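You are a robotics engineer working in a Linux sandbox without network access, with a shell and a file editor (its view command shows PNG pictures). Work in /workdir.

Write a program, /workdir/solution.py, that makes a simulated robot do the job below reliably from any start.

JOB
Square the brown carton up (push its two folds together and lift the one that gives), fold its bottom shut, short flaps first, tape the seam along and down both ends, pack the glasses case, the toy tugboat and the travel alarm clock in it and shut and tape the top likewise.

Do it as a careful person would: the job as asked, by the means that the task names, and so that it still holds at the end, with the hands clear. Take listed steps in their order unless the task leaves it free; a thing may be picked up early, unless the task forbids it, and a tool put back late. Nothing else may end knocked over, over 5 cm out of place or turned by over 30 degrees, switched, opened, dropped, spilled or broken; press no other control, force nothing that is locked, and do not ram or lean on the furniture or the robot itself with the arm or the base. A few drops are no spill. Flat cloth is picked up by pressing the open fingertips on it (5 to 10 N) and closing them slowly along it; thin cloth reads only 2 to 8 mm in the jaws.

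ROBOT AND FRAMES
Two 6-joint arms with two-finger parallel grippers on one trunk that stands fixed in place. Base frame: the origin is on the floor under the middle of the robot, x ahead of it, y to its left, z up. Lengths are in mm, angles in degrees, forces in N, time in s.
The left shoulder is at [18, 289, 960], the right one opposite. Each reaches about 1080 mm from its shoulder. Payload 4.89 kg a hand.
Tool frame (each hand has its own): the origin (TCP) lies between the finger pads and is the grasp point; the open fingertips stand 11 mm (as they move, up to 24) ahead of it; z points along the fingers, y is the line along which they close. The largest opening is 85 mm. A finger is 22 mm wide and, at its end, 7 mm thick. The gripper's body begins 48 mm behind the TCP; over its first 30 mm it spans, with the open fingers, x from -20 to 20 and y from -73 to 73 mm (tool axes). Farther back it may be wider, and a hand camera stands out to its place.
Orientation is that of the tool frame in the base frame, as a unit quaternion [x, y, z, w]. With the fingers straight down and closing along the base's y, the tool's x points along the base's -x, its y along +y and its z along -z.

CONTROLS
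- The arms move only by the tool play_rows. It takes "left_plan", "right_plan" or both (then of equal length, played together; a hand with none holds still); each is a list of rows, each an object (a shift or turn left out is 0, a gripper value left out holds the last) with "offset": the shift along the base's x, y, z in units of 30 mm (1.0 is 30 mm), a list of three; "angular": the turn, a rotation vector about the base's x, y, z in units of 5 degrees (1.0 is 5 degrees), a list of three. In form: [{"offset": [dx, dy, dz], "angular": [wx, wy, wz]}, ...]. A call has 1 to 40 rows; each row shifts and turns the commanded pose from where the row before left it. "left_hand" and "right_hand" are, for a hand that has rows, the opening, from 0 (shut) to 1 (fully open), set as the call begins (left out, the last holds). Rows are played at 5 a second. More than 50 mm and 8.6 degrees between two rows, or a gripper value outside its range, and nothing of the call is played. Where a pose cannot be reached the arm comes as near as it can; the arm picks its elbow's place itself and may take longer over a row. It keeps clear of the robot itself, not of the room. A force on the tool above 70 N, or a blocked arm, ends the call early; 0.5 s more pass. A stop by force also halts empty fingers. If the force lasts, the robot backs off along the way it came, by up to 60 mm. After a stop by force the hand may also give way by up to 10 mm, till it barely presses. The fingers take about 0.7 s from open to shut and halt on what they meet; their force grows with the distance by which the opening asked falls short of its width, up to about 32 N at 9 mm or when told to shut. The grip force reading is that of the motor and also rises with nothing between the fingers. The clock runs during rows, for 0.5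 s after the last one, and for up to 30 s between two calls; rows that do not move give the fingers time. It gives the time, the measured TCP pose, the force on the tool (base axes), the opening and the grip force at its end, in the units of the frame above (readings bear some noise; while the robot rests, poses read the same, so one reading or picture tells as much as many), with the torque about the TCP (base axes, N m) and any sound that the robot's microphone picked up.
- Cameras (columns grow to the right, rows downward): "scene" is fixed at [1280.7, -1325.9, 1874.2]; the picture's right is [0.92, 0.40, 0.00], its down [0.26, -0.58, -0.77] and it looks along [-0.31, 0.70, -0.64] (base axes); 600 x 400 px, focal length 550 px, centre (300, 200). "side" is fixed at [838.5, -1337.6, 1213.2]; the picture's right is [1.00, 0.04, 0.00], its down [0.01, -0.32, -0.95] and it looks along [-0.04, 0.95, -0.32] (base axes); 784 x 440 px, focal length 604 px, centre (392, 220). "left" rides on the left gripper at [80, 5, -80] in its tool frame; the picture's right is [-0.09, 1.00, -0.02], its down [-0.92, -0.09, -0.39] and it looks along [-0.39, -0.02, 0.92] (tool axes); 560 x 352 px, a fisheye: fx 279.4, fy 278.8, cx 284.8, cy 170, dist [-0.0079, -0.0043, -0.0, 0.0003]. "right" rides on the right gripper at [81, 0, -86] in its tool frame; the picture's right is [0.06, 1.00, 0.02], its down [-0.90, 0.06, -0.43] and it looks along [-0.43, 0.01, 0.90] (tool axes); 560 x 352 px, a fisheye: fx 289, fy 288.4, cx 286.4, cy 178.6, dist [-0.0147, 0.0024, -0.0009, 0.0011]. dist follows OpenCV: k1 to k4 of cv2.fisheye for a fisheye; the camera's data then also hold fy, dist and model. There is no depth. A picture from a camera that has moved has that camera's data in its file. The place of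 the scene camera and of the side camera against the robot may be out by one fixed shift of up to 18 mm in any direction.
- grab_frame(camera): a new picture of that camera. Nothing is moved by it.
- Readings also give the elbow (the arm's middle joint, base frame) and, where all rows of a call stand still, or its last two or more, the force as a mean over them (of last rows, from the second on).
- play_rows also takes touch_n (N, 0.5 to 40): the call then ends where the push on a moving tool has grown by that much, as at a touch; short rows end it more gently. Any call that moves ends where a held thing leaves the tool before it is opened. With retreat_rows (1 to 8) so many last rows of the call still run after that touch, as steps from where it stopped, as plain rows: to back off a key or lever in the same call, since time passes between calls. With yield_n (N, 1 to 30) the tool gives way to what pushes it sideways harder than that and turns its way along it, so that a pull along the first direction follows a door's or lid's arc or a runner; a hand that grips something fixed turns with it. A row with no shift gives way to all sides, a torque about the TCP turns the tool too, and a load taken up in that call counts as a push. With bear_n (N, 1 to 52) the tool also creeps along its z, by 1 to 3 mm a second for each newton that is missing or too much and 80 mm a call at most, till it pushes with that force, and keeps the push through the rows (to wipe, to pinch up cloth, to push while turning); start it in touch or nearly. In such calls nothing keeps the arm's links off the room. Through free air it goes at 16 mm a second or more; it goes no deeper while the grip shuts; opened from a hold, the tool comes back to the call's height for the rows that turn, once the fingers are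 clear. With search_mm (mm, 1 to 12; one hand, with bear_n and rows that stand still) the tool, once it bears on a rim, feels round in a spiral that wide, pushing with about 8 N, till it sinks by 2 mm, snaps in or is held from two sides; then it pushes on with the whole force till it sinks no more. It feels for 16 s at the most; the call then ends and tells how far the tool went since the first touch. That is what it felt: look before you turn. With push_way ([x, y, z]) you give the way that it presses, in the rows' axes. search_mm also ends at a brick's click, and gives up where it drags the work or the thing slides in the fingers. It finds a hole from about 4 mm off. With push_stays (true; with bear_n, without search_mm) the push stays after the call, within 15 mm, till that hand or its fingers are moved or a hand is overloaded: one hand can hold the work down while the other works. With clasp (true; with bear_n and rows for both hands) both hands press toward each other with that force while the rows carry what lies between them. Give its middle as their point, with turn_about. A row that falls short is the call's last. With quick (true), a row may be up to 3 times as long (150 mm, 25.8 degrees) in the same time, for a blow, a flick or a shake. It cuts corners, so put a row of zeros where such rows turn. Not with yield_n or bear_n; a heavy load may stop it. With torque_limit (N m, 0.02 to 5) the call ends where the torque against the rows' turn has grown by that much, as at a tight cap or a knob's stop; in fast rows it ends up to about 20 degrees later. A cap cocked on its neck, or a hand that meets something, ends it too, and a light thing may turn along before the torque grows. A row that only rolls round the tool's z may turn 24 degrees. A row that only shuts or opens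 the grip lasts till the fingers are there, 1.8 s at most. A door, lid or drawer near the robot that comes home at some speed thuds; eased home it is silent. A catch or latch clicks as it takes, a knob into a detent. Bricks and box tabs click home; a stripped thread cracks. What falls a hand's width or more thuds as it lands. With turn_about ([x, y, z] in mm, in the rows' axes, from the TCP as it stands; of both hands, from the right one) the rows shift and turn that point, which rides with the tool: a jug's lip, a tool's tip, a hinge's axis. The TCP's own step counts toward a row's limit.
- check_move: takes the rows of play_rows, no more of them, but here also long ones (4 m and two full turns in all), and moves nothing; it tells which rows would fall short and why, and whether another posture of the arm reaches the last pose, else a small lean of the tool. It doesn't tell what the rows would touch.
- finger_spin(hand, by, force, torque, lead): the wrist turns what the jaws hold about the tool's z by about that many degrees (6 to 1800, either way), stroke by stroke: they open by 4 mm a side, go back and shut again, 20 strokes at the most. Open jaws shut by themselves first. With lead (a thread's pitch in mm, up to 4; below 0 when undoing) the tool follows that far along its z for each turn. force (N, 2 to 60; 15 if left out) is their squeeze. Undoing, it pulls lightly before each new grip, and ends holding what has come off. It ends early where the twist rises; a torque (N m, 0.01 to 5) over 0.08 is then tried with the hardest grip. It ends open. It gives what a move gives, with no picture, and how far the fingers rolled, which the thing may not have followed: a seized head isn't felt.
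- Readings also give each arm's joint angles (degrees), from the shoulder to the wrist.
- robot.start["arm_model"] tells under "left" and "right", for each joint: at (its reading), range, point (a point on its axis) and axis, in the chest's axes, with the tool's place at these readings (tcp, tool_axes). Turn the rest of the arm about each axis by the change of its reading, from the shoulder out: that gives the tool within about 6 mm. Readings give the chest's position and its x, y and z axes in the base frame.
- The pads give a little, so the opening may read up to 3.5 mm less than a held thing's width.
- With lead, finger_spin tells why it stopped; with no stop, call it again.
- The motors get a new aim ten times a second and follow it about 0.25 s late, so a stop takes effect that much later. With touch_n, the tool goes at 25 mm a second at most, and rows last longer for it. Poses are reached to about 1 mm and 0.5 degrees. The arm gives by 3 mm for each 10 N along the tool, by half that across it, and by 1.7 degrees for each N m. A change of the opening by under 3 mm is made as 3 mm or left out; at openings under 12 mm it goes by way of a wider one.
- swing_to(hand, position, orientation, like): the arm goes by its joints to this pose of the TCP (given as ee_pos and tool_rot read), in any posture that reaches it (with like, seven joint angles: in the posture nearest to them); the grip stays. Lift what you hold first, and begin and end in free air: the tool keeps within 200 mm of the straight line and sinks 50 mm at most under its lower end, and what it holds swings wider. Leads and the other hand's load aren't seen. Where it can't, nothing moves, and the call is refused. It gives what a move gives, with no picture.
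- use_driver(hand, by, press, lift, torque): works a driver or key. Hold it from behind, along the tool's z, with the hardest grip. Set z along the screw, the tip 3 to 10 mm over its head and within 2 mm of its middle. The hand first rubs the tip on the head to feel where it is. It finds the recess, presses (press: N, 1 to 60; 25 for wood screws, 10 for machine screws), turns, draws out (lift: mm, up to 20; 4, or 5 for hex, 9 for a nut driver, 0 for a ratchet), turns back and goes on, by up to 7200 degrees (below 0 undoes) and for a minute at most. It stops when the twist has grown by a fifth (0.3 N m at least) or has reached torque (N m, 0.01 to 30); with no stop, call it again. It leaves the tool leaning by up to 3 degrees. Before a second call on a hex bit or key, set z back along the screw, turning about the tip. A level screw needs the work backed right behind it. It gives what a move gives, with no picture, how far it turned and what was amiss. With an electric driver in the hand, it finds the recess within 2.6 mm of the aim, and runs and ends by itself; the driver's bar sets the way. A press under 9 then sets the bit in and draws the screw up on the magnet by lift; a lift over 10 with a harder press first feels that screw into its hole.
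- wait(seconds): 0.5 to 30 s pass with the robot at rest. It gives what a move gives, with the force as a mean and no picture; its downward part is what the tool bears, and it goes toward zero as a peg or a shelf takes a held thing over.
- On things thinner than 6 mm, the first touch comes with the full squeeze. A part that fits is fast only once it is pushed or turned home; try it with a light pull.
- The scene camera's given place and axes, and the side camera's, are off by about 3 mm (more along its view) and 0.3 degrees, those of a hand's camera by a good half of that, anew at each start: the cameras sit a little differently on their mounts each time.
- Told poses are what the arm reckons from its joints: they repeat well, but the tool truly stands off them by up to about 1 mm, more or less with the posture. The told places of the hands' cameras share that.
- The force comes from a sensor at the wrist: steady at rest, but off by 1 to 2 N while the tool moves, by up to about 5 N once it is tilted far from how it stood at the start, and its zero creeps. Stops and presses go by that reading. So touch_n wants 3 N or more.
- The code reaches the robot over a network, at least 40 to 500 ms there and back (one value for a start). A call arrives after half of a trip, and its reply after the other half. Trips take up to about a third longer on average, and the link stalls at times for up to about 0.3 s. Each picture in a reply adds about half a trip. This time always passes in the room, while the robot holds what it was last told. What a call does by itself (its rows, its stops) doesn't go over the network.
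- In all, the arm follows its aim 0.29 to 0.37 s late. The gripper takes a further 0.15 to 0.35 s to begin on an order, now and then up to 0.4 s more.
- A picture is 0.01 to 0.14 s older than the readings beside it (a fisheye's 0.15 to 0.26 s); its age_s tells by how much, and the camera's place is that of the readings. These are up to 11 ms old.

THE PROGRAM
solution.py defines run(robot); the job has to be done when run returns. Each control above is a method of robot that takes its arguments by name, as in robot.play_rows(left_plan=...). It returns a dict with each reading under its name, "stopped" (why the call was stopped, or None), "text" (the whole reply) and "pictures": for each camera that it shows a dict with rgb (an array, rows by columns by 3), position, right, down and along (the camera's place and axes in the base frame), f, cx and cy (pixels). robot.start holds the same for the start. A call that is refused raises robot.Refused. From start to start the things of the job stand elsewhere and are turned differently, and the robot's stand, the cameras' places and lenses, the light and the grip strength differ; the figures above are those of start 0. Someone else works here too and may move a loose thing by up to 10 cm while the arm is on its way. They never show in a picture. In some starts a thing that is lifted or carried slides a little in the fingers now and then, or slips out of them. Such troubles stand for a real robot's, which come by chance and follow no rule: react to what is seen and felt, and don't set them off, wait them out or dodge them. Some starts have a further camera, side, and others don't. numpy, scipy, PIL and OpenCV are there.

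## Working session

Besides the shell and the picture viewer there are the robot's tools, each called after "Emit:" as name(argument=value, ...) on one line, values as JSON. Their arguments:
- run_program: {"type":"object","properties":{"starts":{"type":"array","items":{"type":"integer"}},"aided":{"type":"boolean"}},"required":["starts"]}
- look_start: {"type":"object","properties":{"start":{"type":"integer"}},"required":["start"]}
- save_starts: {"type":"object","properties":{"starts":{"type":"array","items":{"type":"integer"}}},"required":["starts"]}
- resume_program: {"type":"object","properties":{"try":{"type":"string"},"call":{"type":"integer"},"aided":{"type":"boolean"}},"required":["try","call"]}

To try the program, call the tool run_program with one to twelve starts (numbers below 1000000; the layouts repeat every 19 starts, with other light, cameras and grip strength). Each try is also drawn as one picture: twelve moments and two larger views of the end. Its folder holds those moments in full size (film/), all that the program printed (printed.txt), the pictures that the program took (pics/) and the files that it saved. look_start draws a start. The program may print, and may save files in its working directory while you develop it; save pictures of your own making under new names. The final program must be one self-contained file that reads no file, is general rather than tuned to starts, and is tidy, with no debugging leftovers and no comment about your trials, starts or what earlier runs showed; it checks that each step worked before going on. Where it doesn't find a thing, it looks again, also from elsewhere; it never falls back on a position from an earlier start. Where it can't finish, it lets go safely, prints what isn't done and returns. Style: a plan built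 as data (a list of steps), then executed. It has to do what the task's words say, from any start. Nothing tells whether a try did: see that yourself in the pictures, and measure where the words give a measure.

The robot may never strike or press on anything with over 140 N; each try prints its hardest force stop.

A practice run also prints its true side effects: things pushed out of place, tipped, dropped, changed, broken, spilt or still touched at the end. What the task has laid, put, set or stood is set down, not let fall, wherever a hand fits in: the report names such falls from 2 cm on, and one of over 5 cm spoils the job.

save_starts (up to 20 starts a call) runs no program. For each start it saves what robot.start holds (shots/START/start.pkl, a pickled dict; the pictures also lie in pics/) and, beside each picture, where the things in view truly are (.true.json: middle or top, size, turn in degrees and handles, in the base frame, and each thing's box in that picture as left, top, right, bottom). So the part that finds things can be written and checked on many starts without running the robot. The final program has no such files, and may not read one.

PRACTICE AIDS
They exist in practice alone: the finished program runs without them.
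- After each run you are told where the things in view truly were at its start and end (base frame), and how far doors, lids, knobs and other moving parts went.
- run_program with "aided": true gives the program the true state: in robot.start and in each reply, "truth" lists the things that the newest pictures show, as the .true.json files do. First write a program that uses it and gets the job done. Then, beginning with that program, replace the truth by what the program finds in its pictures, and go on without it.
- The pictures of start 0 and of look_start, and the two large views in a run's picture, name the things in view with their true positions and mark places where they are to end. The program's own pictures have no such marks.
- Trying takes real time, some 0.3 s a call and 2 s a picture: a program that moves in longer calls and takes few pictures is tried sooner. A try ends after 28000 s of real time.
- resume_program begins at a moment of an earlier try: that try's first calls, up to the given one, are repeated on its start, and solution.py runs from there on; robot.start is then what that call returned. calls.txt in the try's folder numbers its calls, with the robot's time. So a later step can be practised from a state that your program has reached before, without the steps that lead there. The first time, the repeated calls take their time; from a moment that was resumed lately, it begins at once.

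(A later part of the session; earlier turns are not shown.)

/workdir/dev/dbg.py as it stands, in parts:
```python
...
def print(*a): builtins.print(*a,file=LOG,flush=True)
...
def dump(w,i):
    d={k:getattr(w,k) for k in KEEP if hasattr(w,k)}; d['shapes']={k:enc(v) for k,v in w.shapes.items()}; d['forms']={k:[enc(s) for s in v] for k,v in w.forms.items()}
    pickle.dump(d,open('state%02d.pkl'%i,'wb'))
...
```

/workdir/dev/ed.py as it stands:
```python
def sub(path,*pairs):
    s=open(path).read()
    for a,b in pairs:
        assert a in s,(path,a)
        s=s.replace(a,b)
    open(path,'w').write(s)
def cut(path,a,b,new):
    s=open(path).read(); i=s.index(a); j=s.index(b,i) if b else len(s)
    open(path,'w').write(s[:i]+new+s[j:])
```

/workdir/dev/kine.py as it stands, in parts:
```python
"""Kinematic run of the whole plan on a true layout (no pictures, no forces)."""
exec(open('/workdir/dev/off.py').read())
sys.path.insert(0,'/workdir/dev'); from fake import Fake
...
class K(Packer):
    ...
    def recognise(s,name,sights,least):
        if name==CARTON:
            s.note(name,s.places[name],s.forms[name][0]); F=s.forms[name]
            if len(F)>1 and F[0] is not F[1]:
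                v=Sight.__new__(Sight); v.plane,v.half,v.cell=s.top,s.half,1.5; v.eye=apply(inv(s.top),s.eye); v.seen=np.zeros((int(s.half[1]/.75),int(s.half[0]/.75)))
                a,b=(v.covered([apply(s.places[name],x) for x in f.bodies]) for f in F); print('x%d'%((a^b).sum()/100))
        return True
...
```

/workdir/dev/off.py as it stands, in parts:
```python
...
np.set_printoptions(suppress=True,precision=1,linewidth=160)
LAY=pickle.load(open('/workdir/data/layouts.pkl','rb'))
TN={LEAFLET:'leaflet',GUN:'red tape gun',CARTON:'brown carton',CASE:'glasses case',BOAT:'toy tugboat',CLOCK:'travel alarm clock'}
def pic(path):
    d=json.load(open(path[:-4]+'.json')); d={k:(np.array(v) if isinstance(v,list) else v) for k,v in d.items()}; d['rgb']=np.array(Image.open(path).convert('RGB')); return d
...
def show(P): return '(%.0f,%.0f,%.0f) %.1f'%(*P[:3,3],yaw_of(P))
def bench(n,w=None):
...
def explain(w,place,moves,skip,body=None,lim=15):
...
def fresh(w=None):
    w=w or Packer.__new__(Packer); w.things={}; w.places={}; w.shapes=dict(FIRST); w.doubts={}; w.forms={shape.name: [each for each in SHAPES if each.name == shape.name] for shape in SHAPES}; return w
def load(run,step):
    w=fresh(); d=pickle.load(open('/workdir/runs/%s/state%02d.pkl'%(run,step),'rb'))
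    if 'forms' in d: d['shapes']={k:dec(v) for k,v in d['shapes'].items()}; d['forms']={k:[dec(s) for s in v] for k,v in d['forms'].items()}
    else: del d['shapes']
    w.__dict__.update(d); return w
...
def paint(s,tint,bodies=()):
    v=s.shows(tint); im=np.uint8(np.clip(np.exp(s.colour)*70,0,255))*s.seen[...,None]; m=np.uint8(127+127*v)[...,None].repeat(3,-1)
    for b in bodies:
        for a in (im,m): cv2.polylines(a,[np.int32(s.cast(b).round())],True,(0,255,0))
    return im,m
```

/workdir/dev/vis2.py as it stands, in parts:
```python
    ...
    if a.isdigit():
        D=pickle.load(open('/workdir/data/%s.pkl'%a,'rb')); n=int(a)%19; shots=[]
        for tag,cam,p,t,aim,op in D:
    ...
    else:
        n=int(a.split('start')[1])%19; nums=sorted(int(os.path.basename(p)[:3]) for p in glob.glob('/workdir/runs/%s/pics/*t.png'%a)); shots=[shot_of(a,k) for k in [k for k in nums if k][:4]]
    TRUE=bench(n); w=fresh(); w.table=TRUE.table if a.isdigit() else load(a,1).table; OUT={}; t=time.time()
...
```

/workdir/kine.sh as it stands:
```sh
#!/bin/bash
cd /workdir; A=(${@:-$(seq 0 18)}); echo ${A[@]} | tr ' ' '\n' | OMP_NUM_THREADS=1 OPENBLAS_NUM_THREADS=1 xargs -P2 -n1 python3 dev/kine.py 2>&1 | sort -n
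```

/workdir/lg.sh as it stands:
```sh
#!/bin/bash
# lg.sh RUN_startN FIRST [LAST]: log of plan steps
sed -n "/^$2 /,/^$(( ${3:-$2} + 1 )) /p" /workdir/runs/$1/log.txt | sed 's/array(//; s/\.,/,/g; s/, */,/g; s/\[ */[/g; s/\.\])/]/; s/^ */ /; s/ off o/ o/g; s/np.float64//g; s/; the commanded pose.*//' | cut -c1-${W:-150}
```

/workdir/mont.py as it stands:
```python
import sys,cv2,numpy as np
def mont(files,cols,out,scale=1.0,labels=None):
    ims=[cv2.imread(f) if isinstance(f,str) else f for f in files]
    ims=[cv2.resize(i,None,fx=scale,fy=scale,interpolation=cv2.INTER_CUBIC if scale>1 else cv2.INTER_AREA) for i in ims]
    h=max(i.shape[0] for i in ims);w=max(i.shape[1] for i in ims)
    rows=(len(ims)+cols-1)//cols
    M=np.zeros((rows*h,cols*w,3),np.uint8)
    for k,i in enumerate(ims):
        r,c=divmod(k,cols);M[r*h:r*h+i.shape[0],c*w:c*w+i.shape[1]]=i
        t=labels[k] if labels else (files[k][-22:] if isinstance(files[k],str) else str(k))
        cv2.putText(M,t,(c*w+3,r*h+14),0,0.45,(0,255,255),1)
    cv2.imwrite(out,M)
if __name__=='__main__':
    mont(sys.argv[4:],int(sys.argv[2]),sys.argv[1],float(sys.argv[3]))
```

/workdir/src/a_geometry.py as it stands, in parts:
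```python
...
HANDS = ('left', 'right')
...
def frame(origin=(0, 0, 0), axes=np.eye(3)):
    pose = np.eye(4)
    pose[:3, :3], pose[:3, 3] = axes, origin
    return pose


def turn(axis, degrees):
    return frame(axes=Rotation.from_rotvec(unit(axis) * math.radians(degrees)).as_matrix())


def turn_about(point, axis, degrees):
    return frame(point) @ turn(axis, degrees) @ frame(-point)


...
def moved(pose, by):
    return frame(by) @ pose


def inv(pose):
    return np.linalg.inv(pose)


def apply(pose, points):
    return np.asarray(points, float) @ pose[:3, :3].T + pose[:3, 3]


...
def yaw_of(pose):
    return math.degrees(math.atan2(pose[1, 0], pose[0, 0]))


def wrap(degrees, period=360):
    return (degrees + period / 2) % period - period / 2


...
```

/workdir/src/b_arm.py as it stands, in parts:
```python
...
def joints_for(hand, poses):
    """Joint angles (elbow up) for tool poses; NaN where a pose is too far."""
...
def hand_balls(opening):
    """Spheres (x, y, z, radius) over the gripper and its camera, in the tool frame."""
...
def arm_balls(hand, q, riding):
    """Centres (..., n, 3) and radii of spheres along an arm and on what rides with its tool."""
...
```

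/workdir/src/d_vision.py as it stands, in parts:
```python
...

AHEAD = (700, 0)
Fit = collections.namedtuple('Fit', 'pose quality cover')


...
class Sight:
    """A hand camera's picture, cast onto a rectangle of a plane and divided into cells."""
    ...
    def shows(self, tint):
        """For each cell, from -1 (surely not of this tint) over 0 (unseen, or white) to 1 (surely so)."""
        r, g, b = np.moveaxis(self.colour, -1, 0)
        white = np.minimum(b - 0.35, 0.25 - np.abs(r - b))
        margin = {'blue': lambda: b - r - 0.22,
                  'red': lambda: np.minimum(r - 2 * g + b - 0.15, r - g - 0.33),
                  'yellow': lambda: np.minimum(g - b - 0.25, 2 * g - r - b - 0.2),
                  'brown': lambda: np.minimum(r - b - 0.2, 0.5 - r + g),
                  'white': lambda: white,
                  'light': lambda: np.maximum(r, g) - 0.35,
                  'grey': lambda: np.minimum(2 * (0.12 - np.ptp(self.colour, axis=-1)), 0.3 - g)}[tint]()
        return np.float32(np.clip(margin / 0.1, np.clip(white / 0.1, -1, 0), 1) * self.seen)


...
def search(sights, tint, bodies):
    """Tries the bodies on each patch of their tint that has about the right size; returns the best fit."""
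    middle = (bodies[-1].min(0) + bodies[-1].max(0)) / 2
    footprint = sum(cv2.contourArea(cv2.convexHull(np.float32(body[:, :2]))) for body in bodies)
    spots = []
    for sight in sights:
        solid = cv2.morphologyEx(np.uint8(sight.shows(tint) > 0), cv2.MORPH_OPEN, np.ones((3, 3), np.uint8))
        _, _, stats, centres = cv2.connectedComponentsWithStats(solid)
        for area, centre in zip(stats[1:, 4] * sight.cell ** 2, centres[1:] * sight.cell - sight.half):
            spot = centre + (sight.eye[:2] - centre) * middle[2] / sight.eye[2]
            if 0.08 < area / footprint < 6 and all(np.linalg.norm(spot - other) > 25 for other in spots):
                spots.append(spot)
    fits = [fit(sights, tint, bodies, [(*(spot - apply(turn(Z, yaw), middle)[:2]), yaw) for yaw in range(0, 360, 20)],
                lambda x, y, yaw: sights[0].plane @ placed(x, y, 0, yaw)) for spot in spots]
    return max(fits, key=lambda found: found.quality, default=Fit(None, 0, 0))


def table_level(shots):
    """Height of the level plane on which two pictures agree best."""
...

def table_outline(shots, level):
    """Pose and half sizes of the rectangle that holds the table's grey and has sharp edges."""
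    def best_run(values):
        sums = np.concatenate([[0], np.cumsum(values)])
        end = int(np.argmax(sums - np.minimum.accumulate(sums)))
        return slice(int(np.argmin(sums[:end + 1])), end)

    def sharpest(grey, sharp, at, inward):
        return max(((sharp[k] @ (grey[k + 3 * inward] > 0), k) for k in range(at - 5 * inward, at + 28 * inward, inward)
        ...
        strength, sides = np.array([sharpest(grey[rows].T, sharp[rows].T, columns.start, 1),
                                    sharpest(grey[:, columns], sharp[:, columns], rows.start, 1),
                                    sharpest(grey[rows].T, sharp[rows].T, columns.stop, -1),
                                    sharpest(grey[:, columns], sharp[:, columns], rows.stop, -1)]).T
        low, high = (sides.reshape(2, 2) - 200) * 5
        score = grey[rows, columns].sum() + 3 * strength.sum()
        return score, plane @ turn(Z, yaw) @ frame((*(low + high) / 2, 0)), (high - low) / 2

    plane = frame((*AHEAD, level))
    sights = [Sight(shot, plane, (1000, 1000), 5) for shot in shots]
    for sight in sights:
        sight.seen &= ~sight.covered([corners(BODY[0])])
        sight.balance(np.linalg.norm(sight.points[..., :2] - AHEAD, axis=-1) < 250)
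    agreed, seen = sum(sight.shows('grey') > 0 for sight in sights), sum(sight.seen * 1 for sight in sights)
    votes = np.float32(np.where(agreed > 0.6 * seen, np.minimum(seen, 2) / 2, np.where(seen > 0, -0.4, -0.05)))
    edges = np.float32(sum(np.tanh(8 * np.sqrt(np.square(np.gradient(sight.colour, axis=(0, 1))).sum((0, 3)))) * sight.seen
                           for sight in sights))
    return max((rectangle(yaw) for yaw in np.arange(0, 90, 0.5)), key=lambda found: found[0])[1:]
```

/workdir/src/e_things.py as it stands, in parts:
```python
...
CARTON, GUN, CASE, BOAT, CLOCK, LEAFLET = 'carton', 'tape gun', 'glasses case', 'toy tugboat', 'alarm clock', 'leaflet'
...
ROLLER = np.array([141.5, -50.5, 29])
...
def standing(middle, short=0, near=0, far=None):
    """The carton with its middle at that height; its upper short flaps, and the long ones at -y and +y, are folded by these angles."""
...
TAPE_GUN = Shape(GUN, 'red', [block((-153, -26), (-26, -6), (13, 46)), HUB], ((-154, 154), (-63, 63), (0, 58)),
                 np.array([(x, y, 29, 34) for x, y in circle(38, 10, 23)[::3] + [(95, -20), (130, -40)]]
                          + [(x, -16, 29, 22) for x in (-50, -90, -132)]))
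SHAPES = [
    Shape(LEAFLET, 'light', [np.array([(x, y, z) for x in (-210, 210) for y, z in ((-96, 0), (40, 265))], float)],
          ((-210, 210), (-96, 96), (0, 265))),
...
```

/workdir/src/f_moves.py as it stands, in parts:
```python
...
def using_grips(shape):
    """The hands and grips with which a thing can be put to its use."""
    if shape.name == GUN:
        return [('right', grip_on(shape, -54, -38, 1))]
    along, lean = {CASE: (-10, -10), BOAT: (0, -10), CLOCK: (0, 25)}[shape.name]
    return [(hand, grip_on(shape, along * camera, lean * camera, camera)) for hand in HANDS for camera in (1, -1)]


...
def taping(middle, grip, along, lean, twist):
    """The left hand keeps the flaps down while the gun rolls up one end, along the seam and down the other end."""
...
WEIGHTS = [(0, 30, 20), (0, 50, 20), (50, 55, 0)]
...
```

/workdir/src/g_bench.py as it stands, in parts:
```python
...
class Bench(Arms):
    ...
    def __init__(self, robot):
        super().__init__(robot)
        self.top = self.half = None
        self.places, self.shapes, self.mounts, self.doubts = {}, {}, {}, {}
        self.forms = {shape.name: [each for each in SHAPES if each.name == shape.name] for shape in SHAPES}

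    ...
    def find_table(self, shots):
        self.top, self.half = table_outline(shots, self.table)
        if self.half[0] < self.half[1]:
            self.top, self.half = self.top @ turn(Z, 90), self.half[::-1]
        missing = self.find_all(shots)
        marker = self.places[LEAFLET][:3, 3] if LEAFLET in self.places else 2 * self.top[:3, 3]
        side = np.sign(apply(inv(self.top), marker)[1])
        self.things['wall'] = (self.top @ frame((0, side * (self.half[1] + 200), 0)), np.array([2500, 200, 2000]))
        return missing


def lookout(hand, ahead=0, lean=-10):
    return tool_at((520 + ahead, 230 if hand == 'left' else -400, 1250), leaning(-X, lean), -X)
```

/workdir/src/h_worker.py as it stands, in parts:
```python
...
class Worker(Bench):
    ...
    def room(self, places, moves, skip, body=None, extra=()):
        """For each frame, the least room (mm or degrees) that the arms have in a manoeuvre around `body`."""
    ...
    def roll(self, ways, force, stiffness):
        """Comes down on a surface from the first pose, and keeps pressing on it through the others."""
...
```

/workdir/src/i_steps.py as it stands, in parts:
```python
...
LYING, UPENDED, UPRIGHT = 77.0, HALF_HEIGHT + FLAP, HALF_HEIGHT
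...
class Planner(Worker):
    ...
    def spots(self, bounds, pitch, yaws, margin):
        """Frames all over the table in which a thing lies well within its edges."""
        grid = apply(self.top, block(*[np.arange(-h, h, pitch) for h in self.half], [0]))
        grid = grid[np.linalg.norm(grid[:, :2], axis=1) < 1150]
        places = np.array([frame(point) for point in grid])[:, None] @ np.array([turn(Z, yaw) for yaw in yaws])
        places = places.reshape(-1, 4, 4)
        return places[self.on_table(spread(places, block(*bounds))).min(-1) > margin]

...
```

```bash
cd /workdir; ./lg.sh 050_start3 10 | head -50; ./lg.sh 050_start12 0 | head -20; ./lg.sh 050_start18 0 3 | grep -v 'glide\|take\|land'; ./lg.sh 050_start14 15 | head -24
```

```text
 10 tape the bottom t736.7
 locate gun (958,-591) -59 err 1 1 -1 1.00/2986
 verify tape gun -0.84
 verify tape gun -0.84
 take l F[-1.0,-0.2,-2.4] o51 g0 | r F[0.1,-1.0,-0.1] o22 g25  t769
 glide r F[-0.4,-0.7,-4.7] o22  t771
 verify carton -0.37
 feel l F[2.4,-1.3,14.7] off[0.0,0.0,-7.0] o88  t798
 gauge 2.0 5.0 q0.81
 roll r F[5.2,-0.0,-1.1] off[-3.1,-0.0,0.0] o22 ['rip'] t823
 glide r F[0.0,-0.7,0.2] o22 ['rip'] t830
 roll r F[1.2,-0.3,7.6] off[-3.1,-0.0,0.3] o22 ['rip'] t843
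 glide l F[-0.1,-0.4,-0.4] o85 ['rip'] t847
 feel l F[-1.7,-1.4,14.5] off[0.0,0.0,-2.8] o41 ['rip'] t865
 roll r F[1.3,-0.0,7.1] off[-3.1,-0.0,-2.0] o22 ['rip'] t884
 TROUBLE right hand out of reach,approached as far as the arm can: row 24 (row 24: the arm would meet the other arm; short by 5.0 mm and 1.0 degrees) 
 TRUTH bbf=90.3 bw=90.3 lbf=90.0 rbf=90.0 fbf=90.3 lw=89.7 rw=89.7 btf=1.7 ltf=-0.1 rtf=-0.1 box [615.0,-96.0,879.0] -55.0 case [874.0,39.0,729.0] 90.
 TROUBLE right hand out of reach,approached as far as the arm can: row 3 (row 3: the arm would meet the other arm; short by 15.0 mm and 0.0 degrees) t
 TRUTH bbf=90.3 lbf=90.0 bw=90.3 rbf=90.0 fbf=90.3 lw=89.7 rw=89.7 btf=1.9 ltf=-0.1 rtf=-0.1 box [617.0,-92.0,879.0] -55.0 case [874.0,39.0,729.0] 90.
 TROUBLE right hand out of reach,approached as far as the arm can: row 1 (row 1: the arm would meet the other arm; short by 8.0 mm and 0.0 degrees) t9
 TRUTH bbf=90.3 lbf=90.0 bw=90.3 rbf=90.0 fbf=90.3 lw=89.7 rw=89.7 btf=1.9 ltf=-0.1 rtf=-0.1 box [617.0,-92.0,879.0] -55.0 case [874.0,39.0,729.0] 90.
 TROUBLE right hand out of reach,approached as far as the arm can: row 1 (row 1: the arm would meet the other arm; short by 8.0 mm and 0.0 degrees) t9
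 TRUTH bbf=90.3 lbf=90.0 bw=90.3 rbf=90.0 fbf=90.3 lw=89.7 rw=89.7 btf=1.9 ltf=-0.1 rtf=-0.1 box [617.0,-92.0,879.0] -55.0 case [874.0,39.0,729.0] 90.
 TROUBLE right hand out of reach,approached as far as the arm can: row 1 (row 1: the arm would meet the other arm; short by 8.0 mm and 0.0 degrees) t9
 TRUTH bbf=90.3 lbf=90.0 bw=90.3 rbf=90.0 fbf=90.3 lw=89.7 rw=89.7 btf=1.9 ltf=-0.1 rtf=-0.1 box [617.0,-92.0,879.0] -55.0 case [874.0,39.0,729.0] 90.
 0 find the table and the things on it t1.1
 find leaflet (942,-126) 39  0.99/1097
 find gun (772,-12) 131  0.22/-6424
 find carton  0.00/0
 find case (724,-137) 63 err -1 -2 0 0.81/11365 0.69/9383
 find tugboat (746,44) -44 err 1 3 -1 0.79/3172 0.63/2450
 find clock (617,-245) 85 err -2 -0 3 0.91/3323 0.77/2767
 TROUBLE there is no room for the right arm at [520. -400. 1250.] t28
 TRUTH lbf=0.0 lw=2.0 ltf=0.0 fbf=0.0 ftf=0.0 box [750.0,-396.0,796.0] -73.0 case [725.0,-138.0,734.0] 63.0; tugboat [748.0,46.0,740.0] -45.0; clock [
 TROUBLE there is no room for the right arm at [520. -400. 1250.] t28
 TRUTH lbf=0.0 lw=2.0 ltf=0.0 fbf=0.0 ftf=0.0 box [750.0,-396.0,796.0] -73.0 case [725.0,-138.0,734.0] 63.0; tugboat [748.0,46.0,740.0] -45.0; clock [
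 TROUBLE there is no room for the right arm at [520. -400. 1250.] t28
 TRUTH lbf=0.0 lw=2.0 ltf=0.0 fbf=0.0 ftf=0.0 box [750.0,-396.0,796.0] -73.0 case [725.0,-138.0,734.0] 63.0; tugboat [748.0,46.0,740.0] -45.0; clock [
 0 find the table and the things on it t1.1
 find leaflet (1023,58) -24  0.39/93195
 find gun (1180,-331) 63  0.74/9718
 find carton (837,-94) -128  0.65/90244
 find case (619,-54) -148 err -2 -3 1 0.66/8188 0.50/6561
 find tugboat (653,66) -129 err -5 -3 3 0.60/1348 0.43/411
 find clock (560,-9) -174 err 2 -5 -4 0.95/2209 0.56/1370
 find leaflet (1026,57) -23  0.39/99870
 find gun (1192,-333) 63  0.90/10891
 find carton (841,-98) -129  0.80/93700
 find case (622,-53) -147 err -0 -3 0 0.94/9361 0.73/8611
 find tugboat (656,67) -127 err -3 -4 1 0.82/2584 0.48/1218
 find clock (561,-6) -173 err 3 -3 -5 0.94/2210 0.54/1304
 1 choose where to work t39.3
 work [600.   4. 720.] -45 2.85
 flat [589.  38. 720.] 130 0.38
 2 put aside what is in the way t39.3
 locate case (619,-50) -146 err -1 1 -1 1.00/3136 0.35/2138
 park glasses case left [769. 356. 720.] 180 1.55
 verify glasses case -0.62
 verify glasses case -0.44
 locate case (770,354) 179 err -0 -2 1 1.00/3045 0.44/2117
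 locate tugboat (654,69) -126 err -2 -1 -0 0.97/802 0.56/416
 park toy tugboat right [925. -311.  720.] -120 1.08
 verify toy tugboat -0.55
 verify toy tugboat -0.43
 locate tugboat (926,-308) -121 err 1 0 1 0.95/666 0.59/303
 locate clock (557,-5) -177 err -0 -1 -1 1.00/840 0.56/379
 park alarm clock left [801. 252. 720.] 120 0.94
 verify alarm clock -0.60
 verify alarm clock -0.61
 locate clock (799,253) -61 err 2 2 0 1.00/872 0.63/500
 3 slide the carton within reach of both hands t212.1
 locate carton (820,-115) -128  0.62/27802
 TROUBLE something is in the way of the carton t216
 TRUTH bw=178.0 btf=0.0 ftf=0.0 rtf=-0.0 lw=2.0 ltf=0.0 bbf=0.0 fbf=0.0 rbf=-0.0 lbf=0.0 box [824.0,-180.0,799.0] 52.0 case [770.0,356.0,737.0] 0.0; t
 locate carton (838,-92) -129  0.73/28549
 locate carton (818,-117) -128  0.63/28078
 TROUBLE something is in the way of the carton t234
 TRUTH btf=0.0 bw=178.0 ftf=0.0 rtf=-0.0 ltf=0.0 lw=2.0 bbf=0.0 fbf=0.0 rbf=-0.0 lbf=0.0 box [824.0,-180.0,799.0] 52.0 case [770.0,356.0,737.0] 0.0; t
 locate carton (838,-93) -129  0.73/28606
 locate carton (816,-119) -129  0.63/28076
 TROUBLE something is in the way of the carton t250
 TRUTH btf=0.0 bw=178.0 ftf=0.0 rtf=-0.0 ltf=0.0 lw=2.0 bbf=0.0 fbf=0.0 rbf=-0.0 lbf=0.0 box [824.0,-180.0,799.0] 52.0 case [770.0,356.0,737.0] 0.0; t
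 15 pack the alarm clock t1039.7
 locate clock (682,91) 150 err 1 -3 0 1.00/867 0.61/416
 verify alarm clock 0.98
 TROUBLE the alarm clock has moved t1057
 TRUTH ftf=0.4 ltf=-0.0 lw=89.7 fbf=90.2 lbf=89.9 bbf=90.2 rbf=89.9 btf=0.5 rtf=-0.0 bw=90.3 rw=89.7 box [613.0,-142.0,726.0] -45.0 case [567.0,-151.0
 locate carton (611,-143) 134 err -0 -2 1 0.96/24218
 locate clock (617,42) 148 err -0 -4 0 1.00/1030 0.51/494
 locate clock (619,42) 149 err 1 -3 -1 1.00/863 0.60/429
 locate clock (619,42) 147 err 0 -3 1 1.00/867 0.52/446
 locate clock (619,42) 147 err 0 -3 1 1.00/866 0.52/440
 locate clock (620,42) 147 err 1 -3 1 1.00/873 0.51/432
 locate clock (619,42) 149 err 1 -3 -1 1.00/871 0.52/445
 locate clock (619,42) 147 err 1 -3 1 1.00/869 0.60/442
 locate clock (619,42) 148 err 1 -3 -0 1.00/868 0.60/432
 TROUBLE the alarm clock cannot be taken t1088
 TRUTH ltf=-0.0 ftf=0.4 lw=89.7 lbf=89.9 fbf=90.2 btf=0.5 bbf=90.2 bw=90.3 rtf=-0.0 rbf=89.9 rw=89.7 box [613.0,-142.0,726.0] -45.0 case [567.0,-151.0
 locate carton (611,-143) 135 err -0 -2 0 0.97/23575
 locate clock (618,43) 147 err -1 -3 1 1.00/872 0.49/408
 locate clock (618,42) 147 err -0 -3 1 1.00/871 0.60/424
 locate clock (618,43) 147 err -1 -3 1 1.00/863 0.61/424
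 locate clock (618,42) 148 err -0 -3 0 1.00/869 0.59/414
 locate clock (618,42) 147 err -0 -3 1 1.00/872 0.59/413
 locate clock (618,42) 147 err -0 -3 1 1.00/870 0.54/402
 locate clock (618,43) 148 err -1 -3 0 1.00/873 0.59/407
```

```bash
cd /workdir && ls runs/050_start12/pics | head -20 | tr '\n' ' '; python3 mont.py /tmp/a.png 4 0.7 $(ls runs/050_start12/pics/00[1-9]_*t.png | head -4) $(ls runs/050_start18/pics/00[1-9]_*t.png | head -4)
```

```text
000_left.json 000_left.png 000_right.json 000_right.png 000_scene.json 000_scene.png 000_side.json 000_side.png 005_left.json 005_left.png 006_right.json 006_right.png 008_left.json 008_left.png 009_right.json 009_right.png 021_scene.json 021_scene.png 022_scene.json 022_scene.png 
```

View /tmp/a.png

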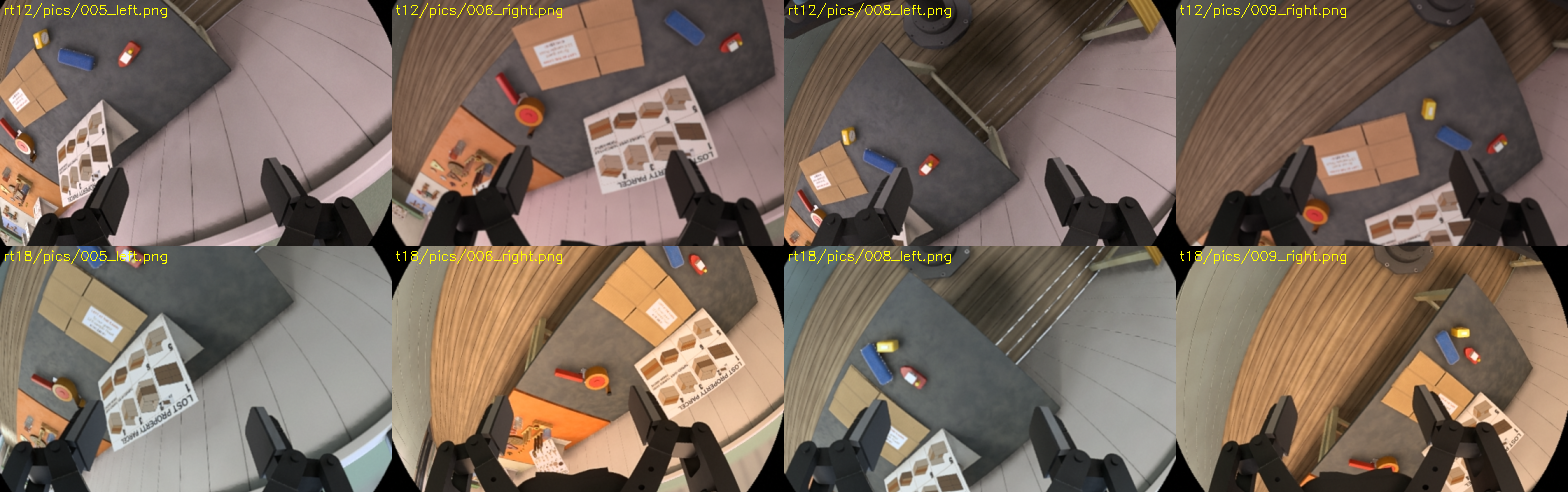

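```bash
cd /workdir && cat > dev/vis3.py <<'E'
"""survey test on all overview sets: level, outline, things. args: data numbers or run names; I=1 draws"""
exec(open('/workdir/dev/off.py').read())
import os
def seen(w,name,fits,sights):
    f,shape=max(fits,key=lambda p:(p[0].quality>0.35,p[0].cover)); T=TRUE.places[name]; k=[p[1] is shape for p in fits].index(True); SI[name]=sights
    e=(999,0) if f.pose is None else (np.linalg.norm((f.pose-T)[:2,3]),wrap(yaw_of(f.pose)-yaw_of(T),180))
    OUT[name]='%s%s %.2f %.0f/%.0f'%(name.split()[-1][:4],'*'*k,f.quality,*e) if f.quality<0.62 or e[0]>10 or abs(e[1])>8 else '.'
def overview_of(a):
    if a.isdigit():
        D=pickle.load(open('/workdir/data/%s.pkl'%a,'rb')); n=int(a)%19; shots=[]
        for tag,cam,p,t,aim,op in D:
            if tag in('down','ahead') and cam in HANDS:
                B=[arm_balls(d[1],joints_for(d[1],d[4]),hand_balls(85)) for d in D if d[0]==tag and d[1] in HANDS]; shots.append((tag,(p,tuple(map(np.concatenate,zip(*B))))))
        z=[x for d in D for x in (d[3].get('things',d[3]) if isinstance(d[3],dict) else d[3]) if x['name']=='glasses case'][0]['centre'][2]-16
        return n,[s for t,s in sorted(shots,key=lambda s:s[0])],z
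    n=int(a.split('start')[1])%19; files=[p for p in sorted(glob.glob('/workdir/runs/%s/pics/*t.png'%a)) if '000_' not in p][:4]; shots=[]
    for k,p in enumerate(files):
        B=[arm_balls(h,joints_for(h,lookout(h,*[(150,15),(0,-10)][k//2])),hand_balls(85)) for h in HANDS]; shots.append((pic(p),tuple(map(np.concatenate,zip(*B)))))
    try: z=pickle.load(open('/workdir/runs/%s/state01.pkl'%a,'rb'))['table']
    except Exception: z=718
    return n,shots,z
for a in sys.argv[1:]:
    n,shots,z=overview_of(a); TRUE=bench(n); lv=table_level(shots[2:]); line='%s dz%+.0f'%(a,lv-z)
    for level in ([lv] if os.environ.get('L') else [z]):
        w=fresh(); w.table=level; OUT={}; SI={}; w.find_table(shots)
        d=apply(inv(TRUE.top),w.top[:3,3]); line+=' | T %.0f,%.0f %.0f h%.0f,%.0f '%(d[0],d[1],wrap(yaw_of(w.top)-yaw_of(TRUE.top),180),*w.half)+' '.join(OUT.values())
    print(line,flush=True)
    if os.environ.get('I'):
        name={'l':LEAFLET,'c':CARTON}[os.environ['I']]; sh=w.shapes[name]
        im=np.hstack([np.vstack(paint(s,sh.tint,[apply(w.places[name],b) for b in sh.bodies] if name in w.places else [])) for s in SI[name]]); Image.fromarray(cv2.resize(im,None,fx=.42,fy=.42,interpolation=cv2.INTER_AREA)).save('/tmp/a.png')
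E
L=1 python3 dev/vis3.py 050_start12 & python3 dev/vis3.py 050_start12; I=l python3 dev/vis3.py 050_start18
```

```text
050_start12 dz+9 | T 388,0 -90 h348,202 leaf 0.99 177/-83 gun 0.21 711/-69 cart 0.00 999/0 . . .
050_start12 dz+9 | T 388,-2 -90 h350,208 leaf 0.97 174/-82 gun 0.21 717/-70 cart 0.00 999/0 . . .
050_start18 dz+11 | T -5,-5 0 h600,350 leaf 0.39 58/17 . . . . .
```

View /tmp/a.png

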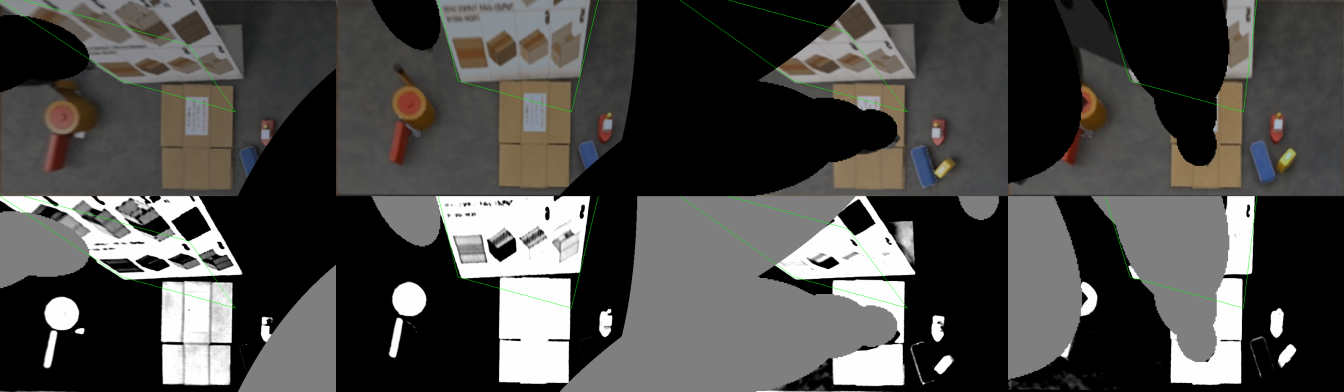

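```bash
cd /workdir && python3 - <<'E'
exec(open('dev/ed.py').read())
sub('src/d_vision.py',("""                  'light': lambda: np.maximum(r, g) - 0.35,
""","""                  'printed': lambda: np.minimum(np.maximum(r, g) - 0.35, np.maximum(white, -0.02)),
"""),("AHEAD = (700, 0)\n","AHEAD = (700, 0)\nHALF_TABLE = np.array([600, 350])\n"))
cut('src/d_vision.py',"def table_outline(shots, level):","    plane = frame((*AHEAD, level))",'''def table_pose(shots, level):
    """Pose of the table-sized rectangle that holds the most grey and has the sharpest edges."""
    def rectangle(yaw):
        grey, sharp = (cv2.warpAffine(m, cv2.getRotationMatrix2D((200, 200), yaw, 1), (400, 400)) for m in (votes, edges))
        columns, rows = (2 * HALF_TABLE // 5 + 1).tolist()
        score = cv2.boxFilter(grey, -1, (columns, rows), normalize=False, borderType=cv2.BORDER_CONSTANT)
        for (axis, reach, line), side in itertools.product(((1, columns // 2, (1, rows)), (0, rows // 2, (columns, 1))), (-1, 1)):
            rim = sharp * (np.roll(grey, 3 * side, axis) > 0)
            score += 3 * np.roll(cv2.boxFilter(rim, -1, line, normalize=False), -reach * side, axis)
        _, most, _, (column, row) = cv2.minMaxLoc(score)
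        return most, plane @ turn(Z, yaw) @ frame((5 * column - 1000, 5 * row - 1000, 0))

''')
sub('src/d_vision.py',("for yaw in np.arange(0, 90, 0.5)), key=lambda found: found[0])[1:]","for yaw in np.arange(0, 180, 0.5)), key=lambda found: found[0])[1]"))
sub('src/e_things.py',("LEAFLET, 'light'","LEAFLET, 'printed'"))
sub('src/g_bench.py',("self.top = self.half = None","self.top = None"),("""        self.top, self.half = table_outline(shots, self.table)
        if self.half[0] < self.half[1]:
            self.top, self.half = self.top @ turn(Z, 90), self.half[::-1]
""","""        self.top, self.places, self.things = table_pose(shots, self.table), {}, {}
"""),("self.half","HALF_TABLE"))
sub('src/i_steps.py',("self.half","HALF_TABLE"))
E
R="050_start12 050_start18 050_start3 050_start4 050_start5 050_start13 050_start10 050_start14 049_start1 049_start6 049_start8 046_start2 046_start9 040_start0"; D="7 95 96 97 98 99 100 101 103 104 105 106 107 108 109 110 111 112 113"; echo "$R $D" > tmp/sets.txt
export OMP_NUM_THREADS=1; python3 dev/vis3.py $R > /tmp/r1 & python3 dev/vis3.py $D > /tmp/r2; wait; cat /tmp/r1 /tmp/r2 | sed 's/ h600,350//'
```

```text
Traceback (most recent call last):
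  File "/workdir/dev/vis3.py", line 26, in <module>
    d=apply(inv(TRUE.top),w.top[:3,3]); line+=' | T %.0f,%.0f %.0f h%.0f,%.0f '%(d[0],d[1],wrap(yaw_of(w.top)-yaw_of(TRUE.top),180),*w.half)+' '.join(OUT.values())
                                                                                                                                     ^^^^^^
AttributeError: 'Packer' object has no attribute 'half'
Traceback (most recent call last):
  File "/workdir/dev/vis3.py", line 26, in <module>
    d=apply(inv(TRUE.top),w.top[:3,3]); line+=' | T %.0f,%.0f %.0f h%.0f,%.0f '%(d[0],d[1],wrap(yaw_of(w.top)-yaw_of(TRUE.top),180),*w.half)+' '.join(OUT.values())
                                                                                                                                     ^^^^^^
AttributeError: 'Packer' object has no attribute 'half'
```

```bash
cd /workdir && cat > /tmp/d.py <<'E'
exec(open('/workdir/dev/off.py').read())
w=load('050_start3',10); P=w.places[CARTON]; print(show(P),show(w.work_spot))
g=using_grips(TAPE_GUN)[0][1]
for sag in (0,5):
    slip=inv(g)@turn_about(ROLLER,Y,0.35*sag)@inv(moved(turn_about(g[:3,3],Y,sag),(2*(sag>0),0,0)))@g
    for wt in WEIGHTS:
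        m=[e._replace(ways={h:[p@slip if h=='right' else p for p in way] for h,way in e.ways.items()}) for e in taping(UPENDED,g,*wt)]
        print(sag,wt,w.room(np.array([P,w.work_spot]),m,[CARTON,GUN],standing(UPENDED,90,90))); explain(w,P,m,[CARTON,GUN],lim=12)
E
python3 /tmp/d.py; grep -n -B2 -A3 -i "meet" runs/050_start3/calls.txt | head -20
```

```text
(612,-98,712) -55.3 (612,-97,712) -55.0
0 (0, 30, 20) [4.1 6.2]
   15  apart(10, 32)=4
   16  apart(10, 32)=11
   19  apart(15, 31)=7
0 (0, 50, 20) [10.2 12.4]
   15  apart(10, 31)=10
0 (50, 55, 0) [-1.9  0.2]
   15  apart(10, 33)=4
   16  apart(10, 33)=9
   19  apart(15, 38)=-2
   20  apart(15, 34)=5
5 (0, 30, 20) [-8.5 -6.3]
   15  apart(10, 32)=-9
   16  apart(10, 32)=-2
   19  apart(15, 31)=-3
   20  apart(15, 31)=5
5 (0, 50, 20) [-0.5  1.8]
   15  apart(10, 31)=-0
   16  apart(10, 31)=5
   19  apart(15, 34)=8
5 (50, 55, 0) [-5.6 -3.6]
   15  apart(10, 33)=-5
   16  apart(10, 33)=-0
   17  apart(10, 31)=9
   19  apart(15, 38)=-6
   20  apart(15, 34)=-1
```

```bash
cd /workdir && sed -i "s/ h%.0f,%.0f '%(d\[0\],d\[1\],wrap(yaw_of(w.top)-yaw_of(TRUE.top),180),\*w.half)/ '%(d[0],d[1],wrap(yaw_of(w.top)-yaw_of(TRUE.top),180))/" dev/vis3.py; export OMP_NUM_THREADS=1; cat tmp/sets.txt | xargs -n 4 -P2 python3 dev/vis3.py
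```

```text
050_start12 dz+9 | T -5,-2 0 . . . . . .
050_start5 dz+10 | T -3,-3 1 . . . . tugb 0.88 1048/-36 .
050_start18 dz+11 | T -4,-7 1 . . . . . .
050_start13 dz+13 | T -5,-5 0 . . . . . .
050_start3 dz+7 | T -60,-2 0 . . . . . .
050_start10 dz+4 | T -7,-2 0 leaf 0.62 8/-2 . . . . .
050_start4 dz+16 | T 8,-2 0 . . . . . .
050_start14 dz+3 | T -50,-1 0 . . . . . .
049_start1 dz+1 | T 2,5 0 . gun 0.60 5/4 . . . .
046_start9 dz+23 | T 4,2 -0 . . . . . .
049_start6 dz+11 | T -5,-2 0 . . . . . .
040_start0 dz+7 | T -5,-0 0 . . . . . .
049_start8 dz+24 | T -32,5 0 . . . . tugb 0.88 1006/53 .
7 dz+19 | T 0,-2 0 . . . . . .
046_start2 dz+5 | T 3,0 0 . . . . . .
95 dz+8 | T 0,-0 0 . . . . . .
96 dz+10 | T -2,-0 0 . . . . . .
100 dz+7 | T -3,-3 1 . . . . . .
97 dz+5 | T 3,-5 0 . . . . . .
101 dz+4 | T -0,-3 0 . . . . . .
98 dz-1 | T -60,-1 0 . . . . . .
103 dz-9 | T -32,1 0 . . . . . .
99 dz+15 | T 2,-2 0 . . . . . .
104 dz+3 | T -0,0 0 . . . . . .
105 dz+5 | T 3,0 0 . . . . . .
109 dz+3 | T -50,-5 1 . gun 0.73 207/-73 . . tugb 0.77 1004/-51 .
106 dz+17 | T 0,-0 0 . . . . . .
110 dz+22 | T -3,-0 -0 . . . . . .
107 dz+5 | T -5,1 -0 . . . . . .
111 dz+7 | T -3,-2 0 . . . . . .
108 dz+11 | T 0,-0 0 . . . . . .
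112 dz+7 | T 2,0 -0 . . . . . .
113 dz+25 | T -1,2 -0 . . . . . .
```

```bash
cd /workdir && python3 - <<'E'
exec(open('/workdir/dev/off.py').read())
print([(n,sorted(LAY[n]['table'][1].round().astype(int).tolist())) for n in range(19)])
E
I=c python3 dev/vis3.py 109; cp /tmp/a.png /tmp/b.png; I=c python3 dev/vis3.py 050_start3; python3 -c "
from PIL import Image; import numpy as np
a,b=(np.array(Image.open(p)) for p in('/tmp/a.png','/tmp/b.png')); h=len(a)//2; Image.fromarray(np.vstack([a[:h],b[:h]])).save('/tmp/a.png')"
```

```text
[(0, [350, 600]), (1, [350, 602]), (2, [350, 598]), (3, [348, 540]), (4, [348, 602]), (5, [350, 598]), (6, [348, 595]), (7, [352, 600]), (8, [355, 568]), (9, [350, 600]), (10, [348, 598]), (11, [350, 600]), (12, [348, 590]), (13, [350, 600]), (14, [348, 550]), (15, [352, 600]), (16, [348, 598]), (17, [352, 602]), (18, [355, 600])]
109 dz+3 | T -50,-5 1 . gun 0.73 207/-73 . . tugb 0.77 1004/-51 .
050_start3 dz+7 | T -60,-2 0 . . . . . .
```

View /tmp/a.png

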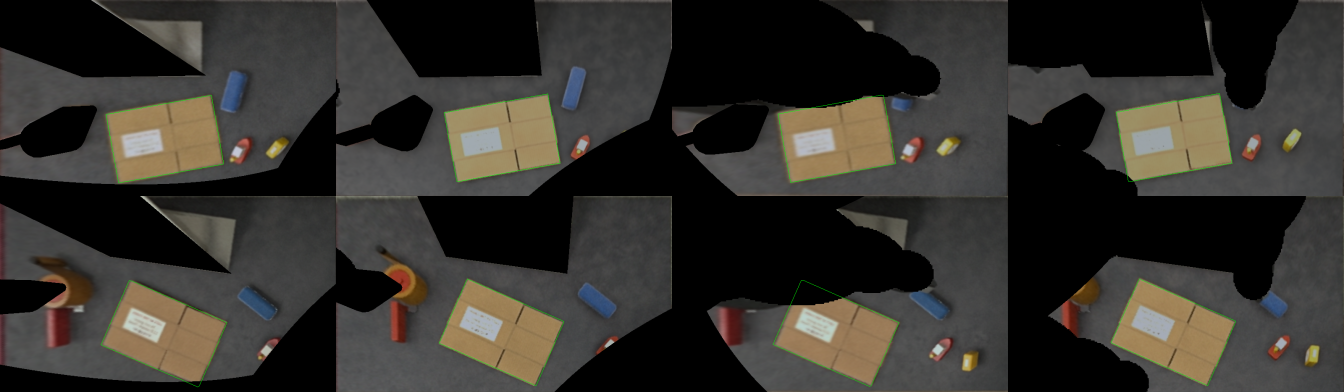

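```bash
cd /workdir && python3 - <<'E'
exec(open('dev/ed.py').read())
sub('src/d_vision.py',("key=lambda found: found.quality, default","key=lambda found: found.quality ** 3 * found.cover, default"))
sub('src/g_bench.py',("Sight(shot, self.top, HALF_TABLE, 1.5)","Sight(shot, self.top, HALF_TABLE - 10, 1.5)"))
sub('dev/kine.py',("s.top,s.half,1.5","s.top,HALF_TABLE,1.5"))
exec(open('/workdir/dev/off.py').read())
for n in range(19):
    P,h=LAY[n]['table']
    if h[0]<h[1]: P,h=P@turn(Z,90),h[::-1]
    if P[:2,0]@P[:2,3]<0: P=P@turn(Z,180)
    LAY[n]['table']=(P@frame((600-h[0])*X),np.array([600.,350]))
pickle.dump(LAY,open('/workdir/data/layouts.pkl','wb'))
E
export OMP_NUM_THREADS=1; cat tmp/sets.txt | xargs -n 4 -P2 python3 dev/vis3.py | grep -v '\. \. \. \. \. \.'; echo; cat tmp/sets.txt | L=1 xargs -n 4 -P2 python3 dev/vis3.py | cut -d' ' -f1-9 | tr '\n' ';'
```

```text
050_start10 dz+4 | T 5,2 0 leaf 0.62 8/-2 . . . . .
049_start1 dz+1 | T -0,-5 0 . gun 0.61 5/3 . . . .
99 dz+15 | T 5,-2 0 . . . case 0.62 1/-0 . .

050_start12 dz+9 | T 0,3 0 . gun 0.74;050_start5 dz+10 | T -20,0 0 . gun 0.70;050_start18 dz+11 | T -15,5 0 . . .;050_start13 dz+13 | T -10,-5 0 . . .;050_start3 dz+7 | T 5,1 0 . . .;050_start10 dz+4 | T 0,2 0 leaf 0.60 6/-1;050_start4 dz+16 | T -4,-4 0 leaf 0.56 5/-2;050_start14 dz+3 | T 5,1 0 . . .;049_start1 dz+1 | T -0,-5 0 . gun 0.59;046_start9 dz+23 | T 8,-4 2 leaf 0.52 12/-1;049_start6 dz+11 | T 5,-3 0 . gun 0.77;040_start0 dz+7 | T 4,-3 0 . . .;7 dz+19 | T -31,0 0 leaf 0.57 5/0;049_start8 dz+24 | T 14,-12 1 leaf 0.56 21/7;95 dz+8 | T 4,-3 0 . . .;046_start2 dz+5 | T -0,0 0 leaf 0.53 4/-1;96 dz+10 | T -1,-7 0 . . .;100 dz+7 | T -10,3 0 . . .;97 dz+5 | T -0,0 0 . . .;101 dz+4 | T 0,2 0 . . .;98 dz-1 | T -0,1 0 . . .;103 dz-9 | T -6,-1 0 leaf 0.54 7/0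;99 dz+15 | T -5,-2 0 . . .;104 dz+3 | T -0,-5 0 . . .;105 dz+5 | T 4,-5 0 . gun 0.58;109 dz+3 | T 0,0 1 . gun 0.56;106 dz+17 | T -25,0 0 leaf 0.65 14/2;110 dz+22 | T 2,-5 -0 leaf 0.71 14/1;107 dz+5 | T 0,3 0 . . .;111 dz+7 | T 0,-3 0 . . .;108 dz+11 | T -5,5 0 . . .;112 dz+7 | T -5,-2 0 . . .;113 dz+25 | T 4,2 0 leaf 0.54 11/-0;
```

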